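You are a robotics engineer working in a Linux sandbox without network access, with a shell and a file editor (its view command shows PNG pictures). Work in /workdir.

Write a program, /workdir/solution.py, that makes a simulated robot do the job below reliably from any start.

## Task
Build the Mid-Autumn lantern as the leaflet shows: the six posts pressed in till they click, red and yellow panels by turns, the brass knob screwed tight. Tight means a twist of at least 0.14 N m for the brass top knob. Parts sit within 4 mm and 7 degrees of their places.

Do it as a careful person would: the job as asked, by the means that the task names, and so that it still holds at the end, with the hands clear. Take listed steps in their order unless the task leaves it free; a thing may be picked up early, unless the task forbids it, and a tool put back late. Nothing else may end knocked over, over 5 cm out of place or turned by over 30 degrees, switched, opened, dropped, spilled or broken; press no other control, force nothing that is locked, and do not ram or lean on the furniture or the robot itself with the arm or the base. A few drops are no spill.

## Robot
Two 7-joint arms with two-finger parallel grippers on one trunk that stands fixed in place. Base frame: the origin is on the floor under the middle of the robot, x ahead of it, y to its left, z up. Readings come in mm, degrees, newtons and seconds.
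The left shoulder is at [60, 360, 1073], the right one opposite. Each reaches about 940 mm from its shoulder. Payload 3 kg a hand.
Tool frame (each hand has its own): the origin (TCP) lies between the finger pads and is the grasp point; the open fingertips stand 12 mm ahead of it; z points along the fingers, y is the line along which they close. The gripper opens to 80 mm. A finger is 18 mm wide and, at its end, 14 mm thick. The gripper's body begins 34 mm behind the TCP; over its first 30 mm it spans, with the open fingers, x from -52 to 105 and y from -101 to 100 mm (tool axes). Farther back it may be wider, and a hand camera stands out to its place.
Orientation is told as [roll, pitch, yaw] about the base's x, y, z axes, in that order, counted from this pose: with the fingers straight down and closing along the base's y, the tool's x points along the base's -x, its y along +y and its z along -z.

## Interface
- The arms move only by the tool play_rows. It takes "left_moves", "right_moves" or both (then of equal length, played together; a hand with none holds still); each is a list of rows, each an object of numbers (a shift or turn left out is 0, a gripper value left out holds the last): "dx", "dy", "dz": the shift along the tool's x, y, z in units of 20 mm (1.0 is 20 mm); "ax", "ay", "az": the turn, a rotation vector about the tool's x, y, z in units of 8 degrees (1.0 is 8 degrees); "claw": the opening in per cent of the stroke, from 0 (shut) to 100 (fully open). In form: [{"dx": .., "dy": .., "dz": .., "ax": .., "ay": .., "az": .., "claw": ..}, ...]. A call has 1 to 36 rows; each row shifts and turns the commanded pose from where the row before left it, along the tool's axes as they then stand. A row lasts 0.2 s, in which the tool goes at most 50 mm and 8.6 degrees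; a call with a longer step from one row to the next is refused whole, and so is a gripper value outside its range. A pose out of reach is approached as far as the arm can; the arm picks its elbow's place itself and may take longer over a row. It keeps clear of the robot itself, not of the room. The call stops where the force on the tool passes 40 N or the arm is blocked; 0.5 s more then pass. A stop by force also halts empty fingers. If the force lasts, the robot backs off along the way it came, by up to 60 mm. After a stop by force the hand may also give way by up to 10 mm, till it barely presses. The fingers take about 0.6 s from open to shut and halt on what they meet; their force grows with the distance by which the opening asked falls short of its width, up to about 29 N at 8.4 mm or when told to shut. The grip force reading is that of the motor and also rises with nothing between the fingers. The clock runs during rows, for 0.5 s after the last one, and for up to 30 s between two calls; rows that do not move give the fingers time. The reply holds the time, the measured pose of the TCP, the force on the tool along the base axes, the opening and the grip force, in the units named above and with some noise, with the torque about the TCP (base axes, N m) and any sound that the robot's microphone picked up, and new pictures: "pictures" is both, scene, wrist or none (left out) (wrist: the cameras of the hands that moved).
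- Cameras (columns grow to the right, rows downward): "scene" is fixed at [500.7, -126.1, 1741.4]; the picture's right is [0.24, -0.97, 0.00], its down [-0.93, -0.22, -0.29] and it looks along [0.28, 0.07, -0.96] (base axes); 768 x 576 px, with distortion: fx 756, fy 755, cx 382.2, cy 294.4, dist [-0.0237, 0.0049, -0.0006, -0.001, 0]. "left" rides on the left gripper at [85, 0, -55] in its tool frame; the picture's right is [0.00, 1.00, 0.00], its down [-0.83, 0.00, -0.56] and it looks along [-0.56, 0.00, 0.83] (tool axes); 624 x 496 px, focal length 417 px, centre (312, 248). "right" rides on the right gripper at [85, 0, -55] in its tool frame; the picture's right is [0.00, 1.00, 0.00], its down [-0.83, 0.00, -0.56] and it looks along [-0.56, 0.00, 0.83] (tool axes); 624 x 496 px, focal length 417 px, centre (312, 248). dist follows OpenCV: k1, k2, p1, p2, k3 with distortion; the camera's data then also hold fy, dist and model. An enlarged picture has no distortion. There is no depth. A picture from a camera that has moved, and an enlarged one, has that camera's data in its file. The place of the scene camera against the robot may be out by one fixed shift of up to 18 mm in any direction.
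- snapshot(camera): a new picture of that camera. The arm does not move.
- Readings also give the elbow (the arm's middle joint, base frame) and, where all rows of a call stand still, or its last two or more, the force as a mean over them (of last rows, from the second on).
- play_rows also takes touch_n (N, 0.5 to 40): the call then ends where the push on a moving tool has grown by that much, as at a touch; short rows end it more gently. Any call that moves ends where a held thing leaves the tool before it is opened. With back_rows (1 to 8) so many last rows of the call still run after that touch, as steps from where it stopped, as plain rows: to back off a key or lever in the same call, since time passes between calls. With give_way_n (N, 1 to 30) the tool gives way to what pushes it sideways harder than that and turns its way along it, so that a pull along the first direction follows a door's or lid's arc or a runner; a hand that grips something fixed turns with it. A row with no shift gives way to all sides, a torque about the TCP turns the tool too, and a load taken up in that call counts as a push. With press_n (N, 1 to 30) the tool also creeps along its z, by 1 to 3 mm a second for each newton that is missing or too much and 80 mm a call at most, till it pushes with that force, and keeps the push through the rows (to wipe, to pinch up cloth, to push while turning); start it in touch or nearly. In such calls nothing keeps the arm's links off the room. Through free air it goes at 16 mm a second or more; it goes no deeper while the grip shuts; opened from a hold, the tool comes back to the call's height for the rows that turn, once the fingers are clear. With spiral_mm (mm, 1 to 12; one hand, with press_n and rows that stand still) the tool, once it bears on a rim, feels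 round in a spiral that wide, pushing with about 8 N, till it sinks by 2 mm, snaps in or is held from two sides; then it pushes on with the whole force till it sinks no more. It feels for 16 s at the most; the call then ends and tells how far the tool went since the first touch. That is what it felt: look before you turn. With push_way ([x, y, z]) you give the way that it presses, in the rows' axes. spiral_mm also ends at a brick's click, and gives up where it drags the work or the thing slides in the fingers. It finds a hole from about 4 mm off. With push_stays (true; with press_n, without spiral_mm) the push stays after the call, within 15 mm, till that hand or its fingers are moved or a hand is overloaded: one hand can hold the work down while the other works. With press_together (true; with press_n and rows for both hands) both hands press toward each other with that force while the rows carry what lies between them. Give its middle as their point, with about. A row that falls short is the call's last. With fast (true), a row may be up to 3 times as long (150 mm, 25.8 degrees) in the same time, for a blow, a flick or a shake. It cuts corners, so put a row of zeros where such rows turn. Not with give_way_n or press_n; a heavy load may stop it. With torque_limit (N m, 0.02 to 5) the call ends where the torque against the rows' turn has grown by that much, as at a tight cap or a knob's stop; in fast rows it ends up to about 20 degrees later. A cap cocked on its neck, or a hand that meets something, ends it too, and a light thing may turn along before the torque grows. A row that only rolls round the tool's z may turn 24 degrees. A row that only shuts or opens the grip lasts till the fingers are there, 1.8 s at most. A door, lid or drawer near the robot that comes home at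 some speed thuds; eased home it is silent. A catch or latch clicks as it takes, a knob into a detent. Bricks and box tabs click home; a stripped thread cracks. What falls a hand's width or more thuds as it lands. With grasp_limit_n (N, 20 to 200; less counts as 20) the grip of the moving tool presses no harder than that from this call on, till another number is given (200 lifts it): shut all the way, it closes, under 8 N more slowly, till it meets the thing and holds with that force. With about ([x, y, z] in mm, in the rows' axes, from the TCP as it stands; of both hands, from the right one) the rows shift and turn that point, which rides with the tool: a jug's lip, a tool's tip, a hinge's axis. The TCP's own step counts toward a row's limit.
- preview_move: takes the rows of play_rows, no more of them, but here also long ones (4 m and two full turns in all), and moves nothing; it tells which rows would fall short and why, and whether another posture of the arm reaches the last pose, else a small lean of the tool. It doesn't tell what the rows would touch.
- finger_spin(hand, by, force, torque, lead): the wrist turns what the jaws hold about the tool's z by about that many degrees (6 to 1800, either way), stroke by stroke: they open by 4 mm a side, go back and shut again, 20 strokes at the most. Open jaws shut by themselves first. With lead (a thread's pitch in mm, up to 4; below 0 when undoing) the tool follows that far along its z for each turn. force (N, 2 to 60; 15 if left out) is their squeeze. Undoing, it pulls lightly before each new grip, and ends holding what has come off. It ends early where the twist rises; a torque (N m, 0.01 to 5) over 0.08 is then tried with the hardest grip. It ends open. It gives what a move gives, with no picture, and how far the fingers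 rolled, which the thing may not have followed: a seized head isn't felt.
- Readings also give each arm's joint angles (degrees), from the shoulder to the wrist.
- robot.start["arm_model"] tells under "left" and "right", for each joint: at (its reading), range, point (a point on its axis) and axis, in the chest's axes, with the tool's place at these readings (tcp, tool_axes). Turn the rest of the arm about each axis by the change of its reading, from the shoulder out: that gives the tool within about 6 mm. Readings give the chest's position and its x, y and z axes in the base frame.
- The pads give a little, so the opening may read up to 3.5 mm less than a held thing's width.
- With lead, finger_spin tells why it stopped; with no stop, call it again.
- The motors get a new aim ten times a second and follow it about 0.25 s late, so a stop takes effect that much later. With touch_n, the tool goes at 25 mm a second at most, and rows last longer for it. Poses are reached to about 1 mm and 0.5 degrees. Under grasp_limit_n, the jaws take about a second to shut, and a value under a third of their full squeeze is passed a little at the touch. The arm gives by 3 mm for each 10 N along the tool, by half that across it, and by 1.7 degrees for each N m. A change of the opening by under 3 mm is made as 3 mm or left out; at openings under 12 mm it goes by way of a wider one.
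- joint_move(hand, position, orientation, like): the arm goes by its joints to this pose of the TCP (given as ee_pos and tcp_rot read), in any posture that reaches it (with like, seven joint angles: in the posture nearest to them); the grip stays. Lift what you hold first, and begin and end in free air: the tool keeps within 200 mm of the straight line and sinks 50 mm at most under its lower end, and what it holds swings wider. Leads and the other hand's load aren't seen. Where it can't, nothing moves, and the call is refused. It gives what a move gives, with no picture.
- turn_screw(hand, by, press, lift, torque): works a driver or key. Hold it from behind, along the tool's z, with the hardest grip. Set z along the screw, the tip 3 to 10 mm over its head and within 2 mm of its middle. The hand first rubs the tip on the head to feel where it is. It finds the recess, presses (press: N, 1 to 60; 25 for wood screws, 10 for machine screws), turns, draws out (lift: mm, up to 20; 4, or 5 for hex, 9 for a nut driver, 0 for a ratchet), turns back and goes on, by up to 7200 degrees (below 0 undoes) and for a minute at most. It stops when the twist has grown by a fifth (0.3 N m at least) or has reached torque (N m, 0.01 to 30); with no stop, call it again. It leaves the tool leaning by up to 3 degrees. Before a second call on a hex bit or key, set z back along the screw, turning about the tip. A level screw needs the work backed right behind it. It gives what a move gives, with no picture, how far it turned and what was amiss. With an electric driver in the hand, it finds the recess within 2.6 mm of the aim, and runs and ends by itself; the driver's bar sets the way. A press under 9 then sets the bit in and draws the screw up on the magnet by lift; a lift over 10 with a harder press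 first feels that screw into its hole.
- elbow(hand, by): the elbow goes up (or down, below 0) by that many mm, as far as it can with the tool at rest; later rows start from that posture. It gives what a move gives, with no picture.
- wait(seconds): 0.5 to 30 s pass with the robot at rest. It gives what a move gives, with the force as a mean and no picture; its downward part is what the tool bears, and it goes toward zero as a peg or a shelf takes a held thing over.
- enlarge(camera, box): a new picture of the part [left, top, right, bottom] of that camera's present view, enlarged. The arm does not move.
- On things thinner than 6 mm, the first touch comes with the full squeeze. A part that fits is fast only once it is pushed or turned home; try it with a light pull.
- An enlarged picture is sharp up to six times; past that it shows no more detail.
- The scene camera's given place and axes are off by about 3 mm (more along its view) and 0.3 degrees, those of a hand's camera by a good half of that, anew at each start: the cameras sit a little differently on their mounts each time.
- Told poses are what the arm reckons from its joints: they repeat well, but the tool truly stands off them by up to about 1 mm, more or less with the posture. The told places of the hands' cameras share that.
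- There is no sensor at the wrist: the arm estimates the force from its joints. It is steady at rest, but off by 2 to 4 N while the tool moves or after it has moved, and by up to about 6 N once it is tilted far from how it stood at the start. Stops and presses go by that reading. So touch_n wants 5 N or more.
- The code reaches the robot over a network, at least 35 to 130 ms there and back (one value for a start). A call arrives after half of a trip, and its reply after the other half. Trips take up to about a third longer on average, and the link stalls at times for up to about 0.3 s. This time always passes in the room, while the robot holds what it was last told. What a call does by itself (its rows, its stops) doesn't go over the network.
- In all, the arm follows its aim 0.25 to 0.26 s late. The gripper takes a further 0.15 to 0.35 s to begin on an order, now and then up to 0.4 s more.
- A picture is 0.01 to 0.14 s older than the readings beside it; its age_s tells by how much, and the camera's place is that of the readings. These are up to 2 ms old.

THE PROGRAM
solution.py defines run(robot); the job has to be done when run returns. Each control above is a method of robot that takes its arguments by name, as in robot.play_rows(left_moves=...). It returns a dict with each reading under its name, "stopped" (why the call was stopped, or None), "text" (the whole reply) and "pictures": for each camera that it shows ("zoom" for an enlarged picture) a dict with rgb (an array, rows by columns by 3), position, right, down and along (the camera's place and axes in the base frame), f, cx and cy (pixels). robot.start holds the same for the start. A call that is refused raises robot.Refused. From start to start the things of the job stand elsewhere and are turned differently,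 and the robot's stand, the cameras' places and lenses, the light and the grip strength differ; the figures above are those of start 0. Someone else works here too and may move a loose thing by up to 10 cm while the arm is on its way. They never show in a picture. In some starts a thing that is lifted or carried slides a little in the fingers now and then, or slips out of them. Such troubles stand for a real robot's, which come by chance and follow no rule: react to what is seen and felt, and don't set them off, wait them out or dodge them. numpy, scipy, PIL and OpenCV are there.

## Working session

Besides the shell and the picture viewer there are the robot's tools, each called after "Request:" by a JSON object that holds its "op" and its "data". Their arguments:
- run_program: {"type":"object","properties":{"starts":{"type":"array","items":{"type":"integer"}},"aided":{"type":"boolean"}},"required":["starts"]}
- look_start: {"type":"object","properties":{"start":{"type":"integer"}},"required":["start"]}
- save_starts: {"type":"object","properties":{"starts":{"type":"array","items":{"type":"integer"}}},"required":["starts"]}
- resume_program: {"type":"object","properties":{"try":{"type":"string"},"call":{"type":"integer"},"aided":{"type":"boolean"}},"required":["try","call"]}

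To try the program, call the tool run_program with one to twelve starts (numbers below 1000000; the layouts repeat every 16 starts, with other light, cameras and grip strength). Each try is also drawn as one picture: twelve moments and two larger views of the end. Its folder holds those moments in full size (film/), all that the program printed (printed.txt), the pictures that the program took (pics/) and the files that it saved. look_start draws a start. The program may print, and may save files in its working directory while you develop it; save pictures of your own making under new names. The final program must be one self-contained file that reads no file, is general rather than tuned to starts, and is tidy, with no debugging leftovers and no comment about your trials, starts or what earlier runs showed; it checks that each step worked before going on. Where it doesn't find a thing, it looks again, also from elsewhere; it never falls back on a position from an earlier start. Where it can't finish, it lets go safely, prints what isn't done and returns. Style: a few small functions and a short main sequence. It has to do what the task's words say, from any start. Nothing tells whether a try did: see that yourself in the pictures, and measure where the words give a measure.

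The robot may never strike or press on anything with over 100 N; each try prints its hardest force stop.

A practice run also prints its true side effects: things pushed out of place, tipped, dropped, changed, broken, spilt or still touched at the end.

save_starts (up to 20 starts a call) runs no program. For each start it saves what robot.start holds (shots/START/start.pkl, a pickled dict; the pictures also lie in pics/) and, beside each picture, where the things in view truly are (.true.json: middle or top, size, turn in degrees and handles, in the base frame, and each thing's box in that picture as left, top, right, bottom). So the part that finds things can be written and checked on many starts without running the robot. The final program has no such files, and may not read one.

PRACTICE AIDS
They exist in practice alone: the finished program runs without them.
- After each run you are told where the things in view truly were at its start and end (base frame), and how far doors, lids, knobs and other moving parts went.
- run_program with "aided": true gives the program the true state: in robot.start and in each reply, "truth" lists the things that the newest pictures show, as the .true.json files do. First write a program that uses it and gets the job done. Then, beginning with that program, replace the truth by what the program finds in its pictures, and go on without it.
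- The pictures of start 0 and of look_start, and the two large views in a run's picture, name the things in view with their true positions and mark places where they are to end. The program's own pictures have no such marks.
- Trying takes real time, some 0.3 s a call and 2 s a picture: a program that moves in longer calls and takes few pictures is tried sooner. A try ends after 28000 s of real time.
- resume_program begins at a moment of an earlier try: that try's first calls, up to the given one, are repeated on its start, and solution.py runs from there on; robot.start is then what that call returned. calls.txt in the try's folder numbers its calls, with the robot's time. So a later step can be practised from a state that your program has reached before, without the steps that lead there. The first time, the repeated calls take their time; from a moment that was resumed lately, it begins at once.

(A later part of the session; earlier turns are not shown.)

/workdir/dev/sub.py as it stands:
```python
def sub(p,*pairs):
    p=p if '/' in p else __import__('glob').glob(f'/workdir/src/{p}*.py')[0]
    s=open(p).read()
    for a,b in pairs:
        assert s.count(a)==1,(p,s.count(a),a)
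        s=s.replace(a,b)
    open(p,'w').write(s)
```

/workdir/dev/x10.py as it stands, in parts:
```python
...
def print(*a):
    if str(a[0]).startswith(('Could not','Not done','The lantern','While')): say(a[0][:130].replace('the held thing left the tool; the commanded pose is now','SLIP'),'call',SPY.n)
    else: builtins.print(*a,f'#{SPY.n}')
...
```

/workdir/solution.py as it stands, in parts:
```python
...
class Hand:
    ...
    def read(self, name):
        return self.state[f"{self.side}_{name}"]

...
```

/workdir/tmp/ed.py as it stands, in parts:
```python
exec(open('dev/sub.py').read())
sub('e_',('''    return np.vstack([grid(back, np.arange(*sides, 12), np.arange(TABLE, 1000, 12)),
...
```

```bash
cd /workdir && cat src/f_room.py src/g_lantern.py src/h_recover.py src/z_main.py
```

```text
# ---------------------------------------------------------------- righting what has fallen, and making room

SLENDER = "post", "panel"  # these do not stand on the table, so one hand passes them to the other


def able(bench, hands, name, at, holds):
    """Those of the hands that could hold a thing at this place."""
    cloud = bench.obstacles(name)
    return [hand for hand in hands if any(ways(hand, hold, name, [at], cloud) for hold in holds[kind(name)])]


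def landings(bench, name, spots, hands):
    """Goals and holds for leaving a thing on one of the spots: standing, or else lying ready for one of the hands."""
    upright = [place(*spot, yaw) for spot in spots for yaw in (0, 30)]
    grounds = np.array([place(*spot) @ ROUND[::2] for spot in spots])
    if kind(name) not in SLENDER:
        yield upright, HOLDS
    if name in ("candle", "drum"):
        yield upright, RIGHTING
    if name == "knob":  # the hand cannot lean far enough; let go at a slant, it tips onto its foot
        yield from ((at @ place(z=3, pitch=16), RIGHTING) for at in grounds if able(bench, hands, name, at[0], HOLDS))
    if kind(name) in LYING:
        lying = np.vstack(grounds) @ LYING[kind(name)]
        yield [at for at in lying if able(bench, hands, name, at, RIGHTING)], SIDE_HOLDS


def shift(bench, name, spots, hands):
    """Takes a loose thing to one of the spots. Tells if there was a way."""
    for goals, holds in landings(bench, name, spots, hands):
        with suppress(NoWay):
            carry(bench, name, plan(bench, name, goals, holds))
            return True
    return False


def hold_out(bench, name, hands):
    """One of the hands picks up a fallen part and holds its top out to the other. Tells if there was a way."""
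    for lean, hand in itertools.product((42, 72), hands):
        with suppress(NoWay):
            goals = place(680, -40 * hand.sign, 1000, -90 * hand.sign, lean) @ ROUND[:7:6]
            route = plan(bench, name, goals, RIGHTING, [hand])
            fetch(bench, name, route, route.end)
            return True
    return False


def free_knob(bench):
    """If the knob has fallen close to the lantern, takes that away by the tip of its rod. Tells if it did."""
    knob, base = bench.where("knob")[:3, 3], bench.where("base")
    if close := norm(knob - base[:3, 3]) < 180:
        site = free_spots(np.vstack([bench.obstacles("base"), knob + ring(100, 0)]), 103, base[:2, 3])[0]
        route = plan(bench, "base", [place(*site, heading(base[:, 0]))], OVER_THE_ROOF)
        pick(bench, "base", route)
        route.hand.move(raised(route.hand.pose, 36), raised(route.end, 36), pace=15)
        set_down(bench, "base", route)
    return close


def make_ready(bench, name, goal):
    """Does one move that brings a loose part nearer to being carried upright to the goal. Tells if there was one."""
    hands, room = bench.hands, 45
    if kind(name) in SLENDER:
        hands, room = [bench.other(hand) for hand in able(bench, hands, name, goal, HOLDS)], 72
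        if hold_out(bench, name, hands):
            return True
    depth = 690 if name == "knob" else 620  # the knob rolls far, so it is kept well back from the table's edge
    wish = depth, np.clip(bench.where(name)[1, 3], goal[1, 3] - 200, goal[1, 3] + 250)
    spots = free_spots(bench.obstacles(name), room, wish)[:12]
    return shift(bench, name, spots, hands) or name == "knob" and free_knob(bench)


def route_to(bench, name, carrier, seat):
    """Plans how to carry a part to its seat. One that has fallen or is out of reach is first made ready."""
    for _ in range(6):
        make_sure(bench, name)
        goal = bench.where(carrier) @ seat
        with suppress(NoWay):
            return plan(bench, name, [goal], HOLDS)
        if bench.things[name][0] or not make_ready(bench, name, goal):
            break
    raise NoWay(f"there is no way to carry the {kind(name)}")


def low_way(start, site, cloud):
    """The bent line along which the base keeps farthest from the points."""
    rim = apply(start, np.linspace(ring(83, 0, 6), ring(83, 0, 6, 60), 8).reshape(-1, 3)) - start[:3, 3]
    bends = grid(range(-90, 91, 15), range(-90, 91, 15), 0)
    middles = (start[:3, 3] + site) / 2 + bends
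    lines = np.hstack([np.linspace(start[:3, 3], middles, 12, axis=1), np.linspace(middles, site, 12, axis=1)])
    gaps = KDTree(cloud[:, :2]).query((lines[:, :, None] + rim)[..., :2])[0].min(2)
    best = np.argmin(np.exp(-gaps / 4).sum(1) + norm(bends, axis=1) / 1000)
    print("way", lines[best, 11], site, gaps[best].round())
    return lines[best]


def put_aside(bench, name, room, wish, line):
    """Takes a thing out of the base's way; if no hand can do that, it goes to the middle first."""
    keep_clear = np.vstack([line, (line[:, None] + ring(90, 0, 40)).reshape(-1, 3)])
    aside = bench, name, free_spots(np.vstack([bench.obstacles(name), keep_clear]), room, wish)[:4], bench.hands
    middle = bench, name, free_spots(bench.obstacles(name), room, line[-1, :2])[:4], bench.hands
    if shift(*aside) or shift(*middle) and shift(*aside):
        return
    if KDTree(keep_clear).query(bulk(name, bench.where(name)))[0].min() < 15:
        raise NoWay(f"the {name} cannot be put aside")


def clear_site(bench):
    """Chooses where to build, within easy reach, and clears that place and the way to it."""
    cloud = bench.obstacles("base", "frame", "knob")
    site = free_spots(cloud, 103, (635, -100))[0]
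    line = low_way(bench.where("base"), site, cloud)
    if norm(line - bench.where("frame")[:3, 3], axis=1).min() < 180:
        put_aside(bench, "frame", 90, (630, site[1] + 180), line)
    if norm(site - bench.where("knob")[:3, 3]) < 250:
        put_aside(bench, "knob", 45, (680, site[1] + 330), line)
    return line


def bring_base_near(bench):
    """Carries the base by its rod, just above the table, and turns it so that all its slots can be reached."""
    line = clear_site(bench)
    site, yaw = line[-1], heading(bench.where("base")[:, 0])
    turn = wrap(heading(site - bench.right.shoulder) + 15 - yaw, 60)
    route = plan(bench, "base", [place(*site, yaw + turn)], HOLDS)
    pick(bench, "base", route)
    start = raised(route.hand.pose, 15)
    way = [start + np.r_[spot - line[0], 0, 0, 0] for spot in line[[0, 11, -1]]]
    route.hand.move(*way, raised(route.end, 15), pace=20)
    set_down(bench, "base", route)


# ---------------------------------------------------------------- the steps of the leaflet

# name: heights above its seat at which it first meets the lantern and at which it is let go,
# and how far short of that it may stop
ENTRIES = {"candle": (187, 25, 3), "drum": (167, 5, 3), "post": (12, 0, 6), "panel": (12, -0.7, 5),
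           "frame": (67, 0, 3), "roof": (54, 0, 4), "knob": (12, 6.4, 8)}
NUDGES = (0, 0), (0, 0), (0.9, 0), (-0.9, 0), (0, 0.7), (0, -0.7)
TIGHT = 0.15  # N m


def steer(bench, hand, name, goal, entry):
    """Brings the held thing just over its entry, steering by the measured pose. Gives the pose for the goal."""
    grasp = bench.things[name][1]
    pose = hand.pose_of(goal @ inv(grasp))
    pose[:3] += (goal - tool(pose) @ grasp)[:3, 3]
    hand.move(np.r_[pose[:2], hand.pose[2], pose[3:]])
    for height in (18, 12, 7, 2.5):
        if hand.lower(raised(pose, entry + height), 25 if height == 18 else 3) > 3:
            break
        error = (goal - bench.where(name))[:2, 3]
        pose[:2] += error * (1 if height == 18 else 0.7)
    return pose


def seat_part(bench, name, route, carrier, seat, finish):
    """Lines the held thing up with its seat by eye and lowers it there by feel."""
    hand, hold, *_, end = route
    entry, release, slack = ENTRIES[kind(name)]
    hand.heard, over = "", raised(end, entry - release + 30)
    high = at_height(over, 890 + hold.z)
    hand.sink(high)
    for nudge in NUDGES:
        check_grip(hand, hold)
        confirm(bench, hand, name, 0.6)
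        if hold.pitch < 0:  # the camera looks too far ahead to see the seat from so high
            hand.sink(over)
        confirm(bench, hand, carrier)
        pose = raised(steer(bench, hand, name, bench.where(carrier) @ seat @ place(*nudge), entry), release)
        pose[2] = max(pose[2], end[2] - 1.5)  # a part may sink in the fingers, but it does not rise
        short = hand.lower(raised(pose, max(entry - 8 - release, 0)), 3)
        if short < 2:
            short = hand.lower(pose, 5 if entry < 100 else 12)
        else:
            short = hand.measured()[2, 3] - pose[2]
        print("   short", short, hand.read("wrist_force"))
        if short < slack and finish(hand, pose):
            return
        hand.move(high)
    raise Trouble("it does not go into its place")


def put_on(bench, name, seat, carrier, finish):
    """Takes a part and sets it at its seat on the carrier. Gives the hand that did it."""
    release = ENTRIES[kind(name)][1]
    hand, hold, hang, _, end = route = route_to(bench, name, carrier, seat @ place(z=release))
    seat = inv(bench.where(carrier)) @ tool(raised(end, -release)) @ inv(hold.matrix)
    fetch(bench, name, route, at_height(end, CLEAR + hang))
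    seat_part(bench, name, route, carrier, seat, finish)
    let_go(bench, name, route, bench.where(carrier) @ seat, carrier)
    return hand


def check_again(bench, name):
    """Looks from elsewhere if a part sits on the lantern."""
    for hand in look_round(bench, bench.where(name)[:3, 3]):
        if (measure(bench, hand, name) or 0) > SEEN + 0.1:
            return hand
    bench.lose(name)
    raise Trouble("it has not stayed in its place")


def install(bench, name, seat, finish=lambda hand, pose: True):
    """Puts a part on the base, and looks if it has stayed there."""
    if bench.things[name][0] == "base":
        check_again(bench, name)
    else:
        hand = put_on(bench, name, seat, "base", finish)
        measure(bench, hand, "base")
        confirm(bench, hand, name)


def press_home(hand, _):
    """Presses harder and harder till the post clicks."""
    depth = 0
    while "snap" not in hand.heard and depth < 32 and hand.read("wrist_force")[2] < 31:
        step = 4 if depth else 8
        hand.push(step)
        depth += step
    print("   pressed", depth, hand.read("wrist_force"), hand.heard)
    hand.relax()
    if "snap" not in hand.heard:
        raise Trouble("it did not click")
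    return True


def start_thread(hand, pose):
    """Pushes the knob over the rod's tip, turns it back, and then forward into the thread."""
    hand.push(4)
    short = hand.measured()[2, 3] - pose[2]
    hand.relax()
    print("   over the tip", short)
    if short < 2.5:
        hand.spin(hand.pose[3] - hand.mid_yaw(hand.pose[:3]) - 120)
        hand.push(2)
        hand.spin(240)
        hand.relax()
    return short < 2.5


def stroke(hand, start, sweep):
    """Turns the knob, in the end pressing on it so that the lantern stays. Gives the twist (N m) reached."""
    hand.spin(hand.pose[3] - hand.mid_yaw(hand.pose[:3]) - start)
    if hand.grip(0) < 17:
        raise Trouble("the knob is not between the fingers")
    hand.spin(sweep)
    hand.push(5)
    hand.spin(48)
    twist = hand.read("wrist_torque")[2]
    hand.grip(36)
    twist -= hand.read("wrist_torque")[2]
    hand.push(-5)
    print("   stroke", start, sweep, round(twist, 2), hand.read("ee_pos"), hand.heard)
    return twist


def screw_tight(bench, hand):
    """Runs the knob down by long strokes; short ones, gripping it from three sides by turns, make it tight."""
    top = apply(bench.where("rod"), (0, 0, 209))
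    pose = np.r_[top, hand.mid_yaw(top) + wrap(hand.pose[3] - hand.mid_yaw(top)), 0, 0]
    hand.travel(at_height(pose, CLEAR + 20))
    hand.grip(36)
    if hand.lower(pose, 25) > 3:
        raise Trouble("the fingers met something on the way down")
    twists = np.zeros(6)  # the last ones; a single reading is too rough to go by
    for count in range(45):
        loose = twists[-3:].max() < 0.08
        twists = np.r_[twists[1:], stroke(hand, 120, 192) if loose else stroke(hand, 80 * (count % 3) - 60, 0)]
        if (twists >= TIGHT).sum() >= 2 and min(twists[:3].mean(), twists[3:].mean()) > TIGHT / 2:
            return
    raise Trouble("the knob does not get tight")


def fit_knob(bench):
    if bench.things["knob"][0] == "rod":
        hand = check_again(bench, "knob")
    else:
        hand = put_on(bench, "knob", place(z=192), "rod", start_thread)
    screw_tight(bench, hand)


# ---------------------------------------------------------------- when something has gone wrong

def feel_into(hand, pose):
    """Lowers what the hand holds to the pose; where it meets the rim of a rack's slot, tries to either side."""
    for aside in (0, 1.5, -1.5, 3, -3, 4.5, -4.5, 0):
        goal = hand.pose_of(tool(pose) @ place(y=aside))
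        hand.move(raised(hand.pose, pose[2] + 30 - hand.pose[2]), raised(goal, 30))
        if hand.lower(goal) < 12:
            break


def put_back(bench, hand):
    """Puts back what the hand still holds, or notes that it is lost."""
    hand.resync()
    for name in bench.carried_by(hand.side):
        route, carrier = hand.last_pick
        if not bench.other(hand).resting():
            step_back(bench.other(hand))
        if hand.read("gripper_width") < 1.5:
            bench.lose(name)
        elif name == "base":
            set_down(bench, name, route._replace(end=np.r_[hand.pose[:2], route.start[2], hand.pose[3:]]))
        else:
            pose = route.start
            if carrier == bench.other(hand).side:
                spot = free_spots(bench.obstacles(name), 40, (610, route.end[1] + 200 * hand.sign))[0]
                pose, carrier = hand.pose_of(place(*spot, hand.mid_yaw(spot)) @ route.hold.matrix), None
            hand.travel(raised(pose, 45), route.hang + 20)
            feel_into(hand, pose)
            let_go(bench, name, route, tool(pose) @ inv(route.hold.matrix), carrier)


def lift_clear(bench, hand):
    if hand.pose[2] < CLEAR + 20:
        hand.grip(min(hand.read("gripper_width") + 4, 80))
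        hand.move(at_height(hand.pose, CLEAR + 20))


def note_moves(bench, views):
    """Notes the standing things that are no longer where they were."""
    for name in sorted(MARKS.keys() - bench.lost - {"knob"} & {*bench.carried_by(None)}):
        last = bench.where(name)
        spot = np.r_[last[:2, 3], heading(last[:, 0])]
        at, score = search(views, name, around(spot, 170), spot[2], bench.cloud(name))
        still = likeness(views, MARKS[name][1], spot + grid(*[range(-6, 7, 2)] * 3)).max()
        print("   again", name, round(still, 2), round(score, 2), at[:2, 3], round(norm((at - last)[:2, 3])))
        if tilt(last) < 5 and score > max(0.8, still + 0.12):
            bench.note(name, at)


def seek(bench, views, name):
    """Looks for a lost thing, farther and farther from where it was last."""
    last, cloud = np.r_[bulk(name, bench.where(name))[:, :2].mean(0), TABLE], bench.cloud()
    views = views + [hand.snapshot() for hand in look_round(bench, last)]
    for reach in (200, 300, 600):
        guess, score = hunt(views, name, bench.where(name), reach, cloud)
        print("   hunted", name, round(score, 2), bulk(name, guess).mean(0), "tilt", round(tilt(guess)))
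        if score > FOUND[kind(name)] - 0.15 and locate(bench, name, guess):
            return
        cloud = np.vstack([cloud, bulk(name, guess)])


def recover(bench):
    """Frees the hands, and looks again at the table."""
    for hand in bench.hands:
        put_back(bench, hand)
        lift_clear(bench, hand)
    if bench.things:
        views = bench.survey()
        note_moves(bench, views)
        for name in sorted(bench.lost):
            seek(bench, views, name)
    bench.upset = False


# ---------------------------------------------------------------- the job

def stages(bench):
    """The job in the leaflet's order. The steps of one stage, each a function with arguments, may come in any order."""
    yield {"find the parts": (find_all,)}
    yield {"check the left camera": (calibrate, bench.left, "frame")}
    yield {"put on the candle": (install, "candle", place(z=17))}
    yield {"put on the drum": (install, "drum", place(z=37))}
    yield {"bring the base within reach": (bring_base_near,)}
    yield {"check the right camera": (calibrate, bench.right, "base")}
    yield {f"press in post {i + 1}": (install, f"post {i}", place(*polar(68, angle, 17)), press_home)
           for i, angle in enumerate(SIXTHS)}
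    for first, angles in ((0, (30, 150, 270)), (3, (90, 210, 330))):
        yield {f"slide in panel {i + 1}": (install, f"panel {i}", place(*polar(58.9, angle, 17), angle + 90))
               for i, angle in enumerate(angles, first)}
    yield {"put on the frame": (install, "frame", place(z=137))}
    yield {"put on the roof": (install, "roof", place(z=150))}
    yield {"screw the knob tight": (fit_knob,)}


def persist(bench, title, step, *arguments):
    """Tries a step, and after a trouble puts things right and tries it again. Tells if it worked."""
    bench.holds_tried, patience = [], 8
    while patience > 0:
        try:
            if bench.upset:
                recover(bench)
            step(bench, *arguments)
            return True
        except (Trouble, bench.left.robot.Refused) as trouble:
            print(f"Could not {title}: {trouble}.")
            bench.upset = True
            patience -= 3 if isinstance(trouble, NoWay) else 1
    return False


def work_through(bench, stage):
    """Does a stage's steps and strikes them off; a failed one is tried again after the next. Tells if all are done."""
    while title := next((title for title in stage if persist(bench, title, *stage[title])), None):
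        del stage[title]
    return not stage


def withdraw(bench):
    """Lets go, and takes both hands out of the way."""
    for action, hand in itertools.product((put_back, lift_clear, lambda _, hand: hand.rest()), bench.hands):
        try:
            action(bench, hand)
        except (Trouble, hand.robot.Refused) as trouble:
            print(f"While withdrawing: {trouble}.")


def run(robot):
    bench = Bench(robot)
    job = list(stages(bench))
    built = all(work_through(bench, stage) for stage in job)
    withdraw(bench)
    print("The lantern is built." if built else f"Not done: {', '.join(itertools.chain(*job))}.")
```

```bash
cd /workdir && cat src/c_parts.py src/c_shapes.py
```

```text
# ---------------------------------------------------------------- what the parts look like

POST_SEATS = np.arange(-2.5, 3) * 42
PANEL_SEATS = np.arange(-2.5, 3) * 38

# name: (period of its yaw, [(colour, weight, points)]); a weight below 0 means "not this colour".
# The first mark holds at any yaw.
MARKS = {
    "base": (60, [("red", 1, np.vstack([ring(20, 17, 3), ring(42, 17)])),
                  ("brass", 1, np.vstack([ring(8, 0, 6) + c for c in ring(68, 29, 6)])),
                  ("red", -1, np.vstack([ring(100, 8, 6), ring(86, 8, 6, 30)]))]),
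    "frame": (60, [("red", 0.3, ring(8, 14, 6)),
                   ("red", 2, np.vstack([ring(r, 7, 6) for r in (25, 45, 60)] + [ring(59, 7, 6, 30)])),
                   ("bare", 1, np.vstack([ring(38, 4, 6, 30), ring(76, 4, 6, 30)]))]),
    "roof": (1, [("green", 2, np.vstack([ring(73, 5, 17), ring(50, 16, 17)])),
                 ("brass", 0.5, ring(8, 42, 6)), ("green", -1, ring(86, 3, 17))]),
    "drum": (1, [("brass", 1.5, np.vstack([ring(13, 67, 7), ring(23, 67, 11)])),
                 ("brass", -1, ring(33, 67)), ("bare", -0.5, ring(18, 5, 6)), ("bare", 0.5, ring(42, 0))]),
    "candle": (1, [("white", 1, np.vstack([ring(6, 84, 6), ring(15, 14, 7)])),
                   ("gold", 1, grid(0, 0, (30, 38, 46, 54))), ("gold", -1, ring(16, 14)),
                   ("bare", -1, ring(15, 14)), ("bare", 1, ring(28, 7))]),
    "knob": (1, [("gold", 1, np.vstack([ring(0, 11, 1), ring(6, 11, 6)])), ("bare", 1, ring(25, 8, 16))]),
    "post rack": (180, [("gold", 0.5, ring(16, 12, 6)),
                        ("gold", 1, grid((0, -17, 17), np.arange(-3, 4) * 40, 12)),
                        ("gold", 2, grid(0, POST_SEATS, (60, 90, 115, 128))),
                        ("gold", -2, grid(0, np.arange(-3, 4) * 42, (100, 125))),
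                        ("gold", -1, grid((-30, 30), np.arange(-3, 4) * 45, 6))]),
    "panel rack": (180, [("bare", -0.5, ring(25, 12, 8)),
                         ("gold", 2, grid((-31, 31), np.arange(-3, 4) * 36, 12)),
                         ("bare", -1, grid((-20, 20), PANEL_SEATS, (60, 100))),
                         ("gold", 1, grid((-20, 0, 20), PANEL_SEATS, 121)),
                         ("bare", 1, grid((-41, 41), np.arange(-3, 4) * 36, 6)),
                         ("bare", 1, grid((-25, 0, 25), (-121, 121), 6))]),
}

# Tones: weights of red, green and blue.
LIGHT, DARK, WARM, RED, GREEN, STEEL = np.array(
    [(0.4, 0.4, 0.2), (-0.4, -0.4, -0.2), (1.5, 0, -1.5), (1.5, -1.5, 0), (0, 1, 0), (0.5, -1.5, 1.5)])


def turned(model, at):
    rows = model.copy()
    rows[:, :3] = apply(at, model[:, :3])
    rows[:, 3:6], rows[:, 10:] = model[:, 3:6] @ at[:3, :3].T, model[:, 10:] @ at[:3, :3].T
    return rows


def six(model):
    return np.vstack([turned(model, place(yaw=angle)) for angle in SIXTHS])


def joint(x):
    """The dark line across a panel's top bar."""
    return np.vstack([line((x - 0.3, -1.3, 115.5), (x - 0.3, 1.3, 115.5), LIGHT, 6),
                      line((x + 0.3, 1.3, 115.5), (x + 0.3, -1.3, 115.5), LIGHT, 6)])


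EDGES = {
    "base": six(circle(9.3, 29, GREEN, 20, (68, 0, 0))),
    "frame": np.vstack([six(np.vstack([circle(4, 8, -RED - LIGHT, 12, (68, 0, 0)),
                                       line((62, 20.5, 8), (48.8, 43.4, 8), RED, 8)])),
                        circle(3.2, 14, DARK, 24)]),
    "roof": np.vstack([circle(79, 3, -RED, 53), circle(3.2, 42, DARK, 20)]),
    "drum": np.vstack([circle(27, 67, LIGHT, 40), circle(3.05, 79, DARK)]),
    "candle": np.vstack([circle(9, 84, LIGHT), circle(3.05, 84, DARK), circle(19, 14, LIGHT, side=1)]),
    "rod": np.vstack([rod(2.5, 197, 203, STEEL, 8), circle(2.2, 203.5, STEEL, 24, side=-1)]),
    "knob": np.vstack([circle(11, 18, WARM), circle(11, 0.3, WARM, 24, side=1), circle(1, 32, LIGHT, 12)]),
    "held knob": np.vstack([circle(11, 0.3, WARM + DARK, 48, side=1), circle(1, 32, WARM, 12, side=-1)]
                           + [rod(radius, z, z + 0.1, WARM, 1) for radius, z in ((4.1, 26), (3.1, 28), (2.1, 30))]),
    "post": np.vstack([rod(6, 25, 116, WARM, 16), rod(3.4, 122, 126, WARM, 3)] + [
        circle(6, node + edge, LIGHT * edge, 24, side=1) for node in (41, 83) for edge in (-0.8, 0.8)]),
    "panel": np.vstack([line((-22, -2, 115), (22, -2, 115), LIGHT, 8), line((22, 2, 115), (-22, 2, 115), LIGHT, 8),
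                        joint(-20), joint(20)]),
    "held panel": np.vstack([line((-23.5, -2, 2), (-23.5, -2, 112), GREEN, 16),
                             line((-23.5, 2, 112), (-23.5, 2, 2), GREEN, 16),
                             line((-24, 1.3, 0.5), (-24, -1.3, 0.5), GREEN, 10), joint(-20)]),
}

# ---------------------------------------------------------------- the room that the parts take

def tube(radius, low, high):
    count = max(4, int(radius * 1.3))
    return np.vstack([ring(radius, z, count) for z in np.linspace(low, high, 2 + int((high - low) / 5))])


def box(low, high, step=7):
    return grid(*(np.linspace(a, b, 2 + int((b - a) / step)) if a < b else a for a, b in zip(low, high)))


def slab(x, y, low, high):
    return box((-x, -y, low), (x, y, high))


BULK = {
    "rod": tube(2.5, 17, 204),
    "base": np.vstack([tube(77, 5, 29), ring(83, 17, 6), ring(45, 17, 30)]),
    "candle": np.vstack([tube(19, 0, 14), tube(9, 14, 84)]),
    "drum": np.vstack([tube(27, 0, 67), ring(17, 67, 20), tube(8, 67, 79)]),
    "frame": np.vstack([ring(77, 8, 6), ring(66, 8, 60), tube(11, 14, 14)] + [ring(r, 8, 6) for r in range(16, 75, 5)]),
    "roof": np.vstack([ring(r, 3 + (79 - r) * 0.42, int(r * 1.2)) for r in range(79, 15, -7)] + [tube(13, 29, 42)]),
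    "knob": np.vstack([tube(11, 0, 19), tube(3, 24, 32)]),
    "post": np.vstack([tube(6, 0, 120), tube(3.4, 123, 126), ring(1.2, 131, 4)]),
    "panel": slab(24, 2, 0, 116),
    "post rack": np.vstack([slab(22, 127, 5.5, 12)] + [ring(10, 28, 8) + (0, y, 0) for y in POST_SEATS]),
    "panel rack": np.vstack([slab(35, 114, 5.5, 12), slab(28, 105, 32, 32)]),
}

# How a fallen part lies, seen from the table under its middle.
LYING = {"candle": place(42, 0, 20, pitch=-98), "drum": place(40, 0, 26.5, pitch=-90),
         "knob": place(10, 0, 11, pitch=-90), "post": place(65, 0, 6, pitch=-90), "panel": place(0, 58, 2, roll=90)}

# The turns after which a part looks the same.
ROUND = np.array([place(yaw=yaw) for yaw in range(0, 360, 15)])
TURNS = {"base": [place()], "frame": ROUND[::4],
         "panel": [turn @ end for turn in ROUND[::12] for end in (place(), place(z=116, pitch=180))]}


def kind(name):
    return name.rstrip("0123456789 ")


def bulk(name, at):
    return apply(at, BULK[kind(name)])


# ---------------------------------------------------------------- finding a part that lies any way round

def dots(*points, facing=(0, 0, 0)):
    return edges(np.vstack(points), 0, 0, facing=facing)


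def band(radius, z, count=12):
    return circle(radius, z, 0, count, side=1)


def rim(radius, z, way, count=12):
    """A circle that shows from above (way 1) or from below (way -1)."""
    return edges(ring(radius, z, count), ring(1, 0, count, 90), 0, facing=(0, 0, way))


def faces(model):
    """The same on both faces of a panel."""
    model[:, 10:] = 0, 1, 0
    return np.vstack([model, turned(model, place(yaw=180))])


def panel_shape(silk):
    return [("red", silk, faces(dots(grid((-16, 16), 1, (17, 32, 48, 68, 84, 99)), grid(0, 1, (17, 37, 79, 99))))),
            ("red", -silk, faces(dots(grid((-5, 5), 1, (53, 63)), grid(0, 1, (27, 58, 89))))),
            ("gold", 0.5, dots(grid((-18, 0, 18), 0, (6, 110)))),
            ("edge", 2, faces(np.vstack([line((x, 2, 4), (x, 2, 112), 0, 7) for x in (-24, 24)]
                                        + [line((-20, 2, z), (20, 2, z), 0, 4) for z in (0, 116)])))]


# name: [(colour or "edge", weight, edges)]
SHAPES = {
    "candle": [("brass", 1, dots(grid(0, 0, (35, 50, 65, 78)))), ("gold", -0.5, dots(ring(13, 7, 6))),
               ("edge", 2, rod(9, 28, 81, 0, 7)), ("edge", 1, rod(19, 3, 11, 0, 2)),
               ("edge", 2, np.vstack([band(19, 0), band(19, 14), band(9, 84, 8)]))],
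    "drum": [("red", 1, np.vstack([band(27, 2.5), band(27, 59.5)])),
             ("brass", 1, np.vstack([band(27, 65), dots(ring(18, 67, 6), facing=(0, 0, 1))])),
             ("edge", 2, rod(27, 3, 64, 0, 7)), ("edge", 2, np.vstack([band(27, 0), band(27, 67)]))],
    "knob": [("gold", 2, dots(ring(9.5, 1.5, 6), ring(9.5, 17, 6, 30), grid(0, 0, (24, 26, 28, 30)))),
             ("gold", -2, np.vstack([rod(14, 0, 30, 0, 3), edges([(0, 0, 9)] * 10, ring(1, 0, 10), 0, 16)])),
             ("edge", 2, rod(11, 2, 16, 0, 4)),
             ("edge", 2, np.vstack([band(11, 0), rim(11, 18, 1), rim(11, 0, -1), rim(2.4, 0.5, -1, 6)])),
             ("edge", 0.5, np.vstack([rod(4, 26, 26.1, 0, 1), rod(2.5, 29, 29.1, 0, 1)]))],
    "post": [("gold", 2, dots(grid(0, 0, np.linspace(3, 126, 9)))), ("edge", 3, rod(6, 4, 116, 0, 10)),
             ("gold", -0.5, rod(9, 10, 110, 0, 5)),
             ("gold", -0.5, np.vstack([rod(5, 127, 131, 0, 2), rod(2, -7, -4, 0, 2)])),
             ("edge", 0.5, rod(3.4, 123, 126, 0, 2)),
             ("edge", 1, np.vstack([band(6, z, 8) for z in (0, 40, 84, 120)]))],
    "base": [("red", 1, dots(ring(45, 17))), ("brass", 1, six(dots(ring(8, 29, 3) + (68, 0, 0)))),
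             ("edge", 2, six(np.vstack([circle(9.3, 29, 0, 4, (68, 0, 0)), line((72, 19, 17), (52, 54, 17), 0, 2)])))],
    "frame": [("red", 2, dots(ring(20, 7, 6), ring(40, 7, 6), ring(60, 7, 6), ring(59, 7, 6, 30))),
              ("red", -1, dots(ring(38, 4, 6, 30), ring(76, 4, 6, 30))),
              ("edge", 2, six(line((60, 24, 8), (51, 40, 8), 0, 2)))],
    "roof": [("green", 2, dots(np.vstack([ring(73, 5, 11), ring(50, 16, 7)]))), ("brass", 1, dots(ring(8, 42, 4))),
             ("edge", 2, circle(79, 3, 0, 17)), ("edge", 1, circle(13, 42, 0, 8))],
    **{f"panel {i}": panel_shape(1 if i < 3 else -1) for i in range(6)},
}


class Scene:
    """A view in which to look for a thing, with the depth of the known things that may hide it."""

    def __init__(self, view, cloud):
        self.view, self.fields = view, {}
        pixels, depth = view.pixels(cloud), (cloud - view.eye) @ view.axes[2]
        shown = view.shows(pixels) & (depth > 50)
        self.depth = np.full(view.size[::-1], 1e4, "f4")
        np.minimum.at(self.depth, tuple(pixels[shown, ::-1].round().astype(int).T), depth[shown])
        self.depth = cv2.erode(self.depth, np.ones([int(view.f / 48)] * 2))
        down, across = (np.indices(self.depth.shape) - view.centre[::-1, None, None]) / view.f
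        self.depth[(down > 0.27) & (abs(across) > 0.36)] = 0

    def edge_field(self, blur):
        """For each pixel a complex number: its size tells how clear an edge is, its angle is twice the normal's."""
        if blur not in self.fields:
            width = blur * self.view.f / 350
            smooth = cv2.GaussianBlur(np.log(self.view.rgb), (0, 0), width)
            field = ((np.gradient(smooth, axis=1) + 1j * np.gradient(smooth, axis=0)) ** 2).sum(2) * (1 + width ** 2)
            self.fields[blur] = field / (np.sqrt(abs(field)) + 0.05) ** 2
        return self.fields[blur]

    def match(self, colour, model, at, blur):
        pixels, normals, scale = outline(self.view, model, at)
        u, v = np.moveaxis(np.clip(pixels + 0.5, 0, self.view.size - 1).astype(int), -1, 0)
        if colour == "edge":
            found = (self.edge_field(blur)[v, u] * (normals @ (1, -1j)) ** 2).real
        else:
            found = self.view.colours[colour][v, u]
        return np.where(scale * (self.depth[v, u] + 15) > self.view.f, found, np.nan)


def resemblance(scenes, shape, at, blur):
    """For each of the places: how well the shape matches the scenes there."""
    score = 0
    for colour, weight, model in shape:
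        found = np.hstack([scene.match(colour, model, at, blur) for scene in scenes])
        least = len(model) * (0.8 if model[:, 10:].any() else 2)
        score += weighed(found, weight, least)
    return score / sum(abs(weight) for _, weight, _ in shape)


def anneal(scenes, name, known, tried, posture, freedom):
    """Varies the best of the tried places less and less. Gives how well the best one matches, and the thing's place."""
    chance = np.random.default_rng(0)
    shape = [(*mark, turned(model, posture)) for *mark, model in SHAPES.get(name) or SHAPES[kind(name)]]
    body = apply(posture, chance.choice(BULK[kind(name)], 40) * grid((1, 0.5), (1, 0.5), [1] * 10))
    for spread in np.geomspace(8, 0.3, 12):
        blur = 3.5 if spread > 4 else 2 if spread > 1.5 else 0.7
        scores = np.hstack([resemblance(scenes, shape, tried[i:i + 2000], blur) for i in range(0, len(tried), 2000)])
        keep = np.argsort(-scores)[:3000]
        points = body @ tried[keep, :3, :3].swapaxes(1, 2) + tried[keep, None, :3, 3]
        inside = (known.query(points, distance_upper_bound=5)[0] < 3.5) | (points[..., 2] < TABLE - 2)
        aloft, inverted = np.maximum(tried[keep, 2, 3] - TABLE - 80, 0) / 1200, tried[keep, 2, 2] < 0
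        scores = scores[keep] - 0.5 * inside.mean(1) - (aloft if kind(name) in LYING else inverted)
        best = tried[keep[np.argsort(-scores)[:int((15 + 35 * freedom[0]) * spread)]]]
        shifts, turns = chance.normal(size=(2, 30 * len(best), 3)) * chance.random((2, 30 * len(best), 1)) * spread
        changes = places(shifts * (1, 1, 2), Rotation.from_rotvec(turns * freedom * 1.5 / norm(body, axis=1).max()))
        changes[::7] = changes[::7] @ place(yaw=180, roll=180 * freedom[0])
        tried = np.vstack([best, np.repeat(best, 30, 0) @ changes])
    return scores.max() - 0.03 * freedom[0], best[0] @ posture


def unexplained(views, area, known):
    """The points over the area at which all views show something other than the table and the known things."""
    spots = grid(np.arange(*area[0], 5), np.arange(*area[1], 5), np.arange(TABLE + 3, TABLE + 210, 5))
    bare = np.array([view.colour("bare", spots) for view in views])
    apart = known.query(spots, distance_upper_bound=9)[0] > 5
    return spots[(np.nansum(1 - bare, 0) > 1.5) & (np.nansum(bare, 0) < 0.5) & apart]


def hunt(views, name, guess, reach, cloud):
    """Tries a thing standing, lying and aslant within reach of a guess. Gives its place and how well it matches."""
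    chance, scenes, known = np.random.default_rng(0), [Scene(view, cloud) for view in views], KDTree(cloud)
    spots = unexplained(views, around(bulk(name, guess).mean(0), reach), known) if len(views) > 1 else NOWHERE
    if not len(spots):
        return guess, 0
    middle = place(z=-BULK[kind(name)][:, 2].max() / 2)
    postures = [middle]
    if kind(name) in LYING:
        postures.append(place(*-LYING[kind(name)][:3, 3]) @ LYING[kind(name)] @ middle)
    if name == "knob":  # it also comes to rest on its cone
        postures.append(place(pitch=-125.5) @ middle)
    level = places(chance.choice(spots, 30000), Rotation.from_rotvec(chance.random((30000, 3)) * (0, 0, 2 * np.pi)))
    aslant = places(chance.choice(spots, 100000), Rotation.random(100000, chance))
    aslant[0] = guess @ inv(middle)
    found = [anneal(scenes, name, known, level, posture, (0, 0, 1)) for posture in postures]
    found.append(anneal(scenes, name, known, aslant, middle, (1, 1, 1)))
    print("      postures", [round(score, 2) for score, _ in found])
    score, at = max(found, key=lambda pair: pair[0])
    if abs(wrap(tilt(at), 180)) < 5:
        at = place(*at[:3, 3], heading(at[:, 0]), roll=180 * (tilt(at) > 90))
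    height = bulk(name, at)[:, 2].min() - TABLE
    return place(z=-height * (height < 5)) @ at, score
```

```bash
cd /workdir && python - <<'E'
exec(open('dev/sub.py').read())
sub('z_', ("except (Trouble, bench.left.robot.Refused) as trouble:\n            print(f\"Could not {title}", "except (Trouble, bench.left.robot.Refused, ValueError) as trouble:\n            print(f\"Could not {title}"))
E
grep -n "ValueError" src/*.py; cat dev/x10.py; cat dev/final.py; cat dev/lg.sh; python dev/build.py dev/hooks.py src/z_main.py dev/x10.py; wc -l solution.py
```

```text
src/z_main.py:32:        except (Trouble, bench.left.robot.Refused, ValueError) as trouble:

def save(bench,i):
    try: dump(bench,f's{i}')
    except Exception as e: print('save failed',repr(e))
import contextlib,sys,traceback,builtins
OUT=sys.stdout; FIRST=0; LAST=99; START=None; ONLY=None
def say(*a): builtins.print(*a); builtins.print(*a,file=OUT)
def print(*a):
    if str(a[0]).startswith(('Could not','Not done','The lantern','While')): say(a[0][:130].replace('the held thing left the tool; the commanded pose is now','SLIP'),'call',SPY.n)
    else: builtins.print(*a,f'#{SPY.n}')
_persist,_recover,_run,_Bench=persist,recover,run,Bench
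def recover(bench): save(bench,f't{SPY.n}'); _recover(bench); save(bench,f'r{SPY.n}')
def before(bench,i): pass
def persist(bench,title,*a):
    i=list(itertools.chain(*stages(bench))).index(title)
    if not FIRST<=i<=LAST or ONLY and i not in ONLY: return True
    print('==',i,title,'call',SPY.n,'t',max(h.state['time'] for h in bench.hands)); save(bench,i); before(bench,i)
    return _persist(bench,title,*a)
def job(bench):
    globals()['Bench']=lambda robot: bench
    with open('full.txt','w',buffering=1) as f, contextlib.redirect_stdout(f):
        try: _run(SPY)
        except Exception: say(traceback.format_exc()[-600:])
def run(robot): job(restore(robot,pickle.loads(START)) if START else Bench(Spy(robot)))
# final.py : builds the clean solution.py (no development prints)
import glob,re
parts=[open(f).read() for f in sorted(glob.glob('/workdir/src/[a-y]_*.py'))]
text=re.sub(r'(?m)^ *print\(.*\n','',''.join(parts))+open('/workdir/src/z_main.py').read()
open('/workdir/solution.py','w').write(text); compile(text,'solution.py','exec'); print(text.count('\n'),'lines; longest',max(map(len,text.splitlines())))
# lg.sh run_start from to
awk -v a=$2 -v b=$3 '$1+0>=a && $1+0<=b' /workdir/runs/${1/_/_start}/log.txt | sed -E 's/play_rows //; s/preview_move/pv/; s/\{\} //; s/([0-9]{2})\.[0-9]/\1/g; s/, / /g; s/ \[[0-9.]+s\]//' | cut -c1-${4:-190}
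1721 lines
1721 solution.py
```

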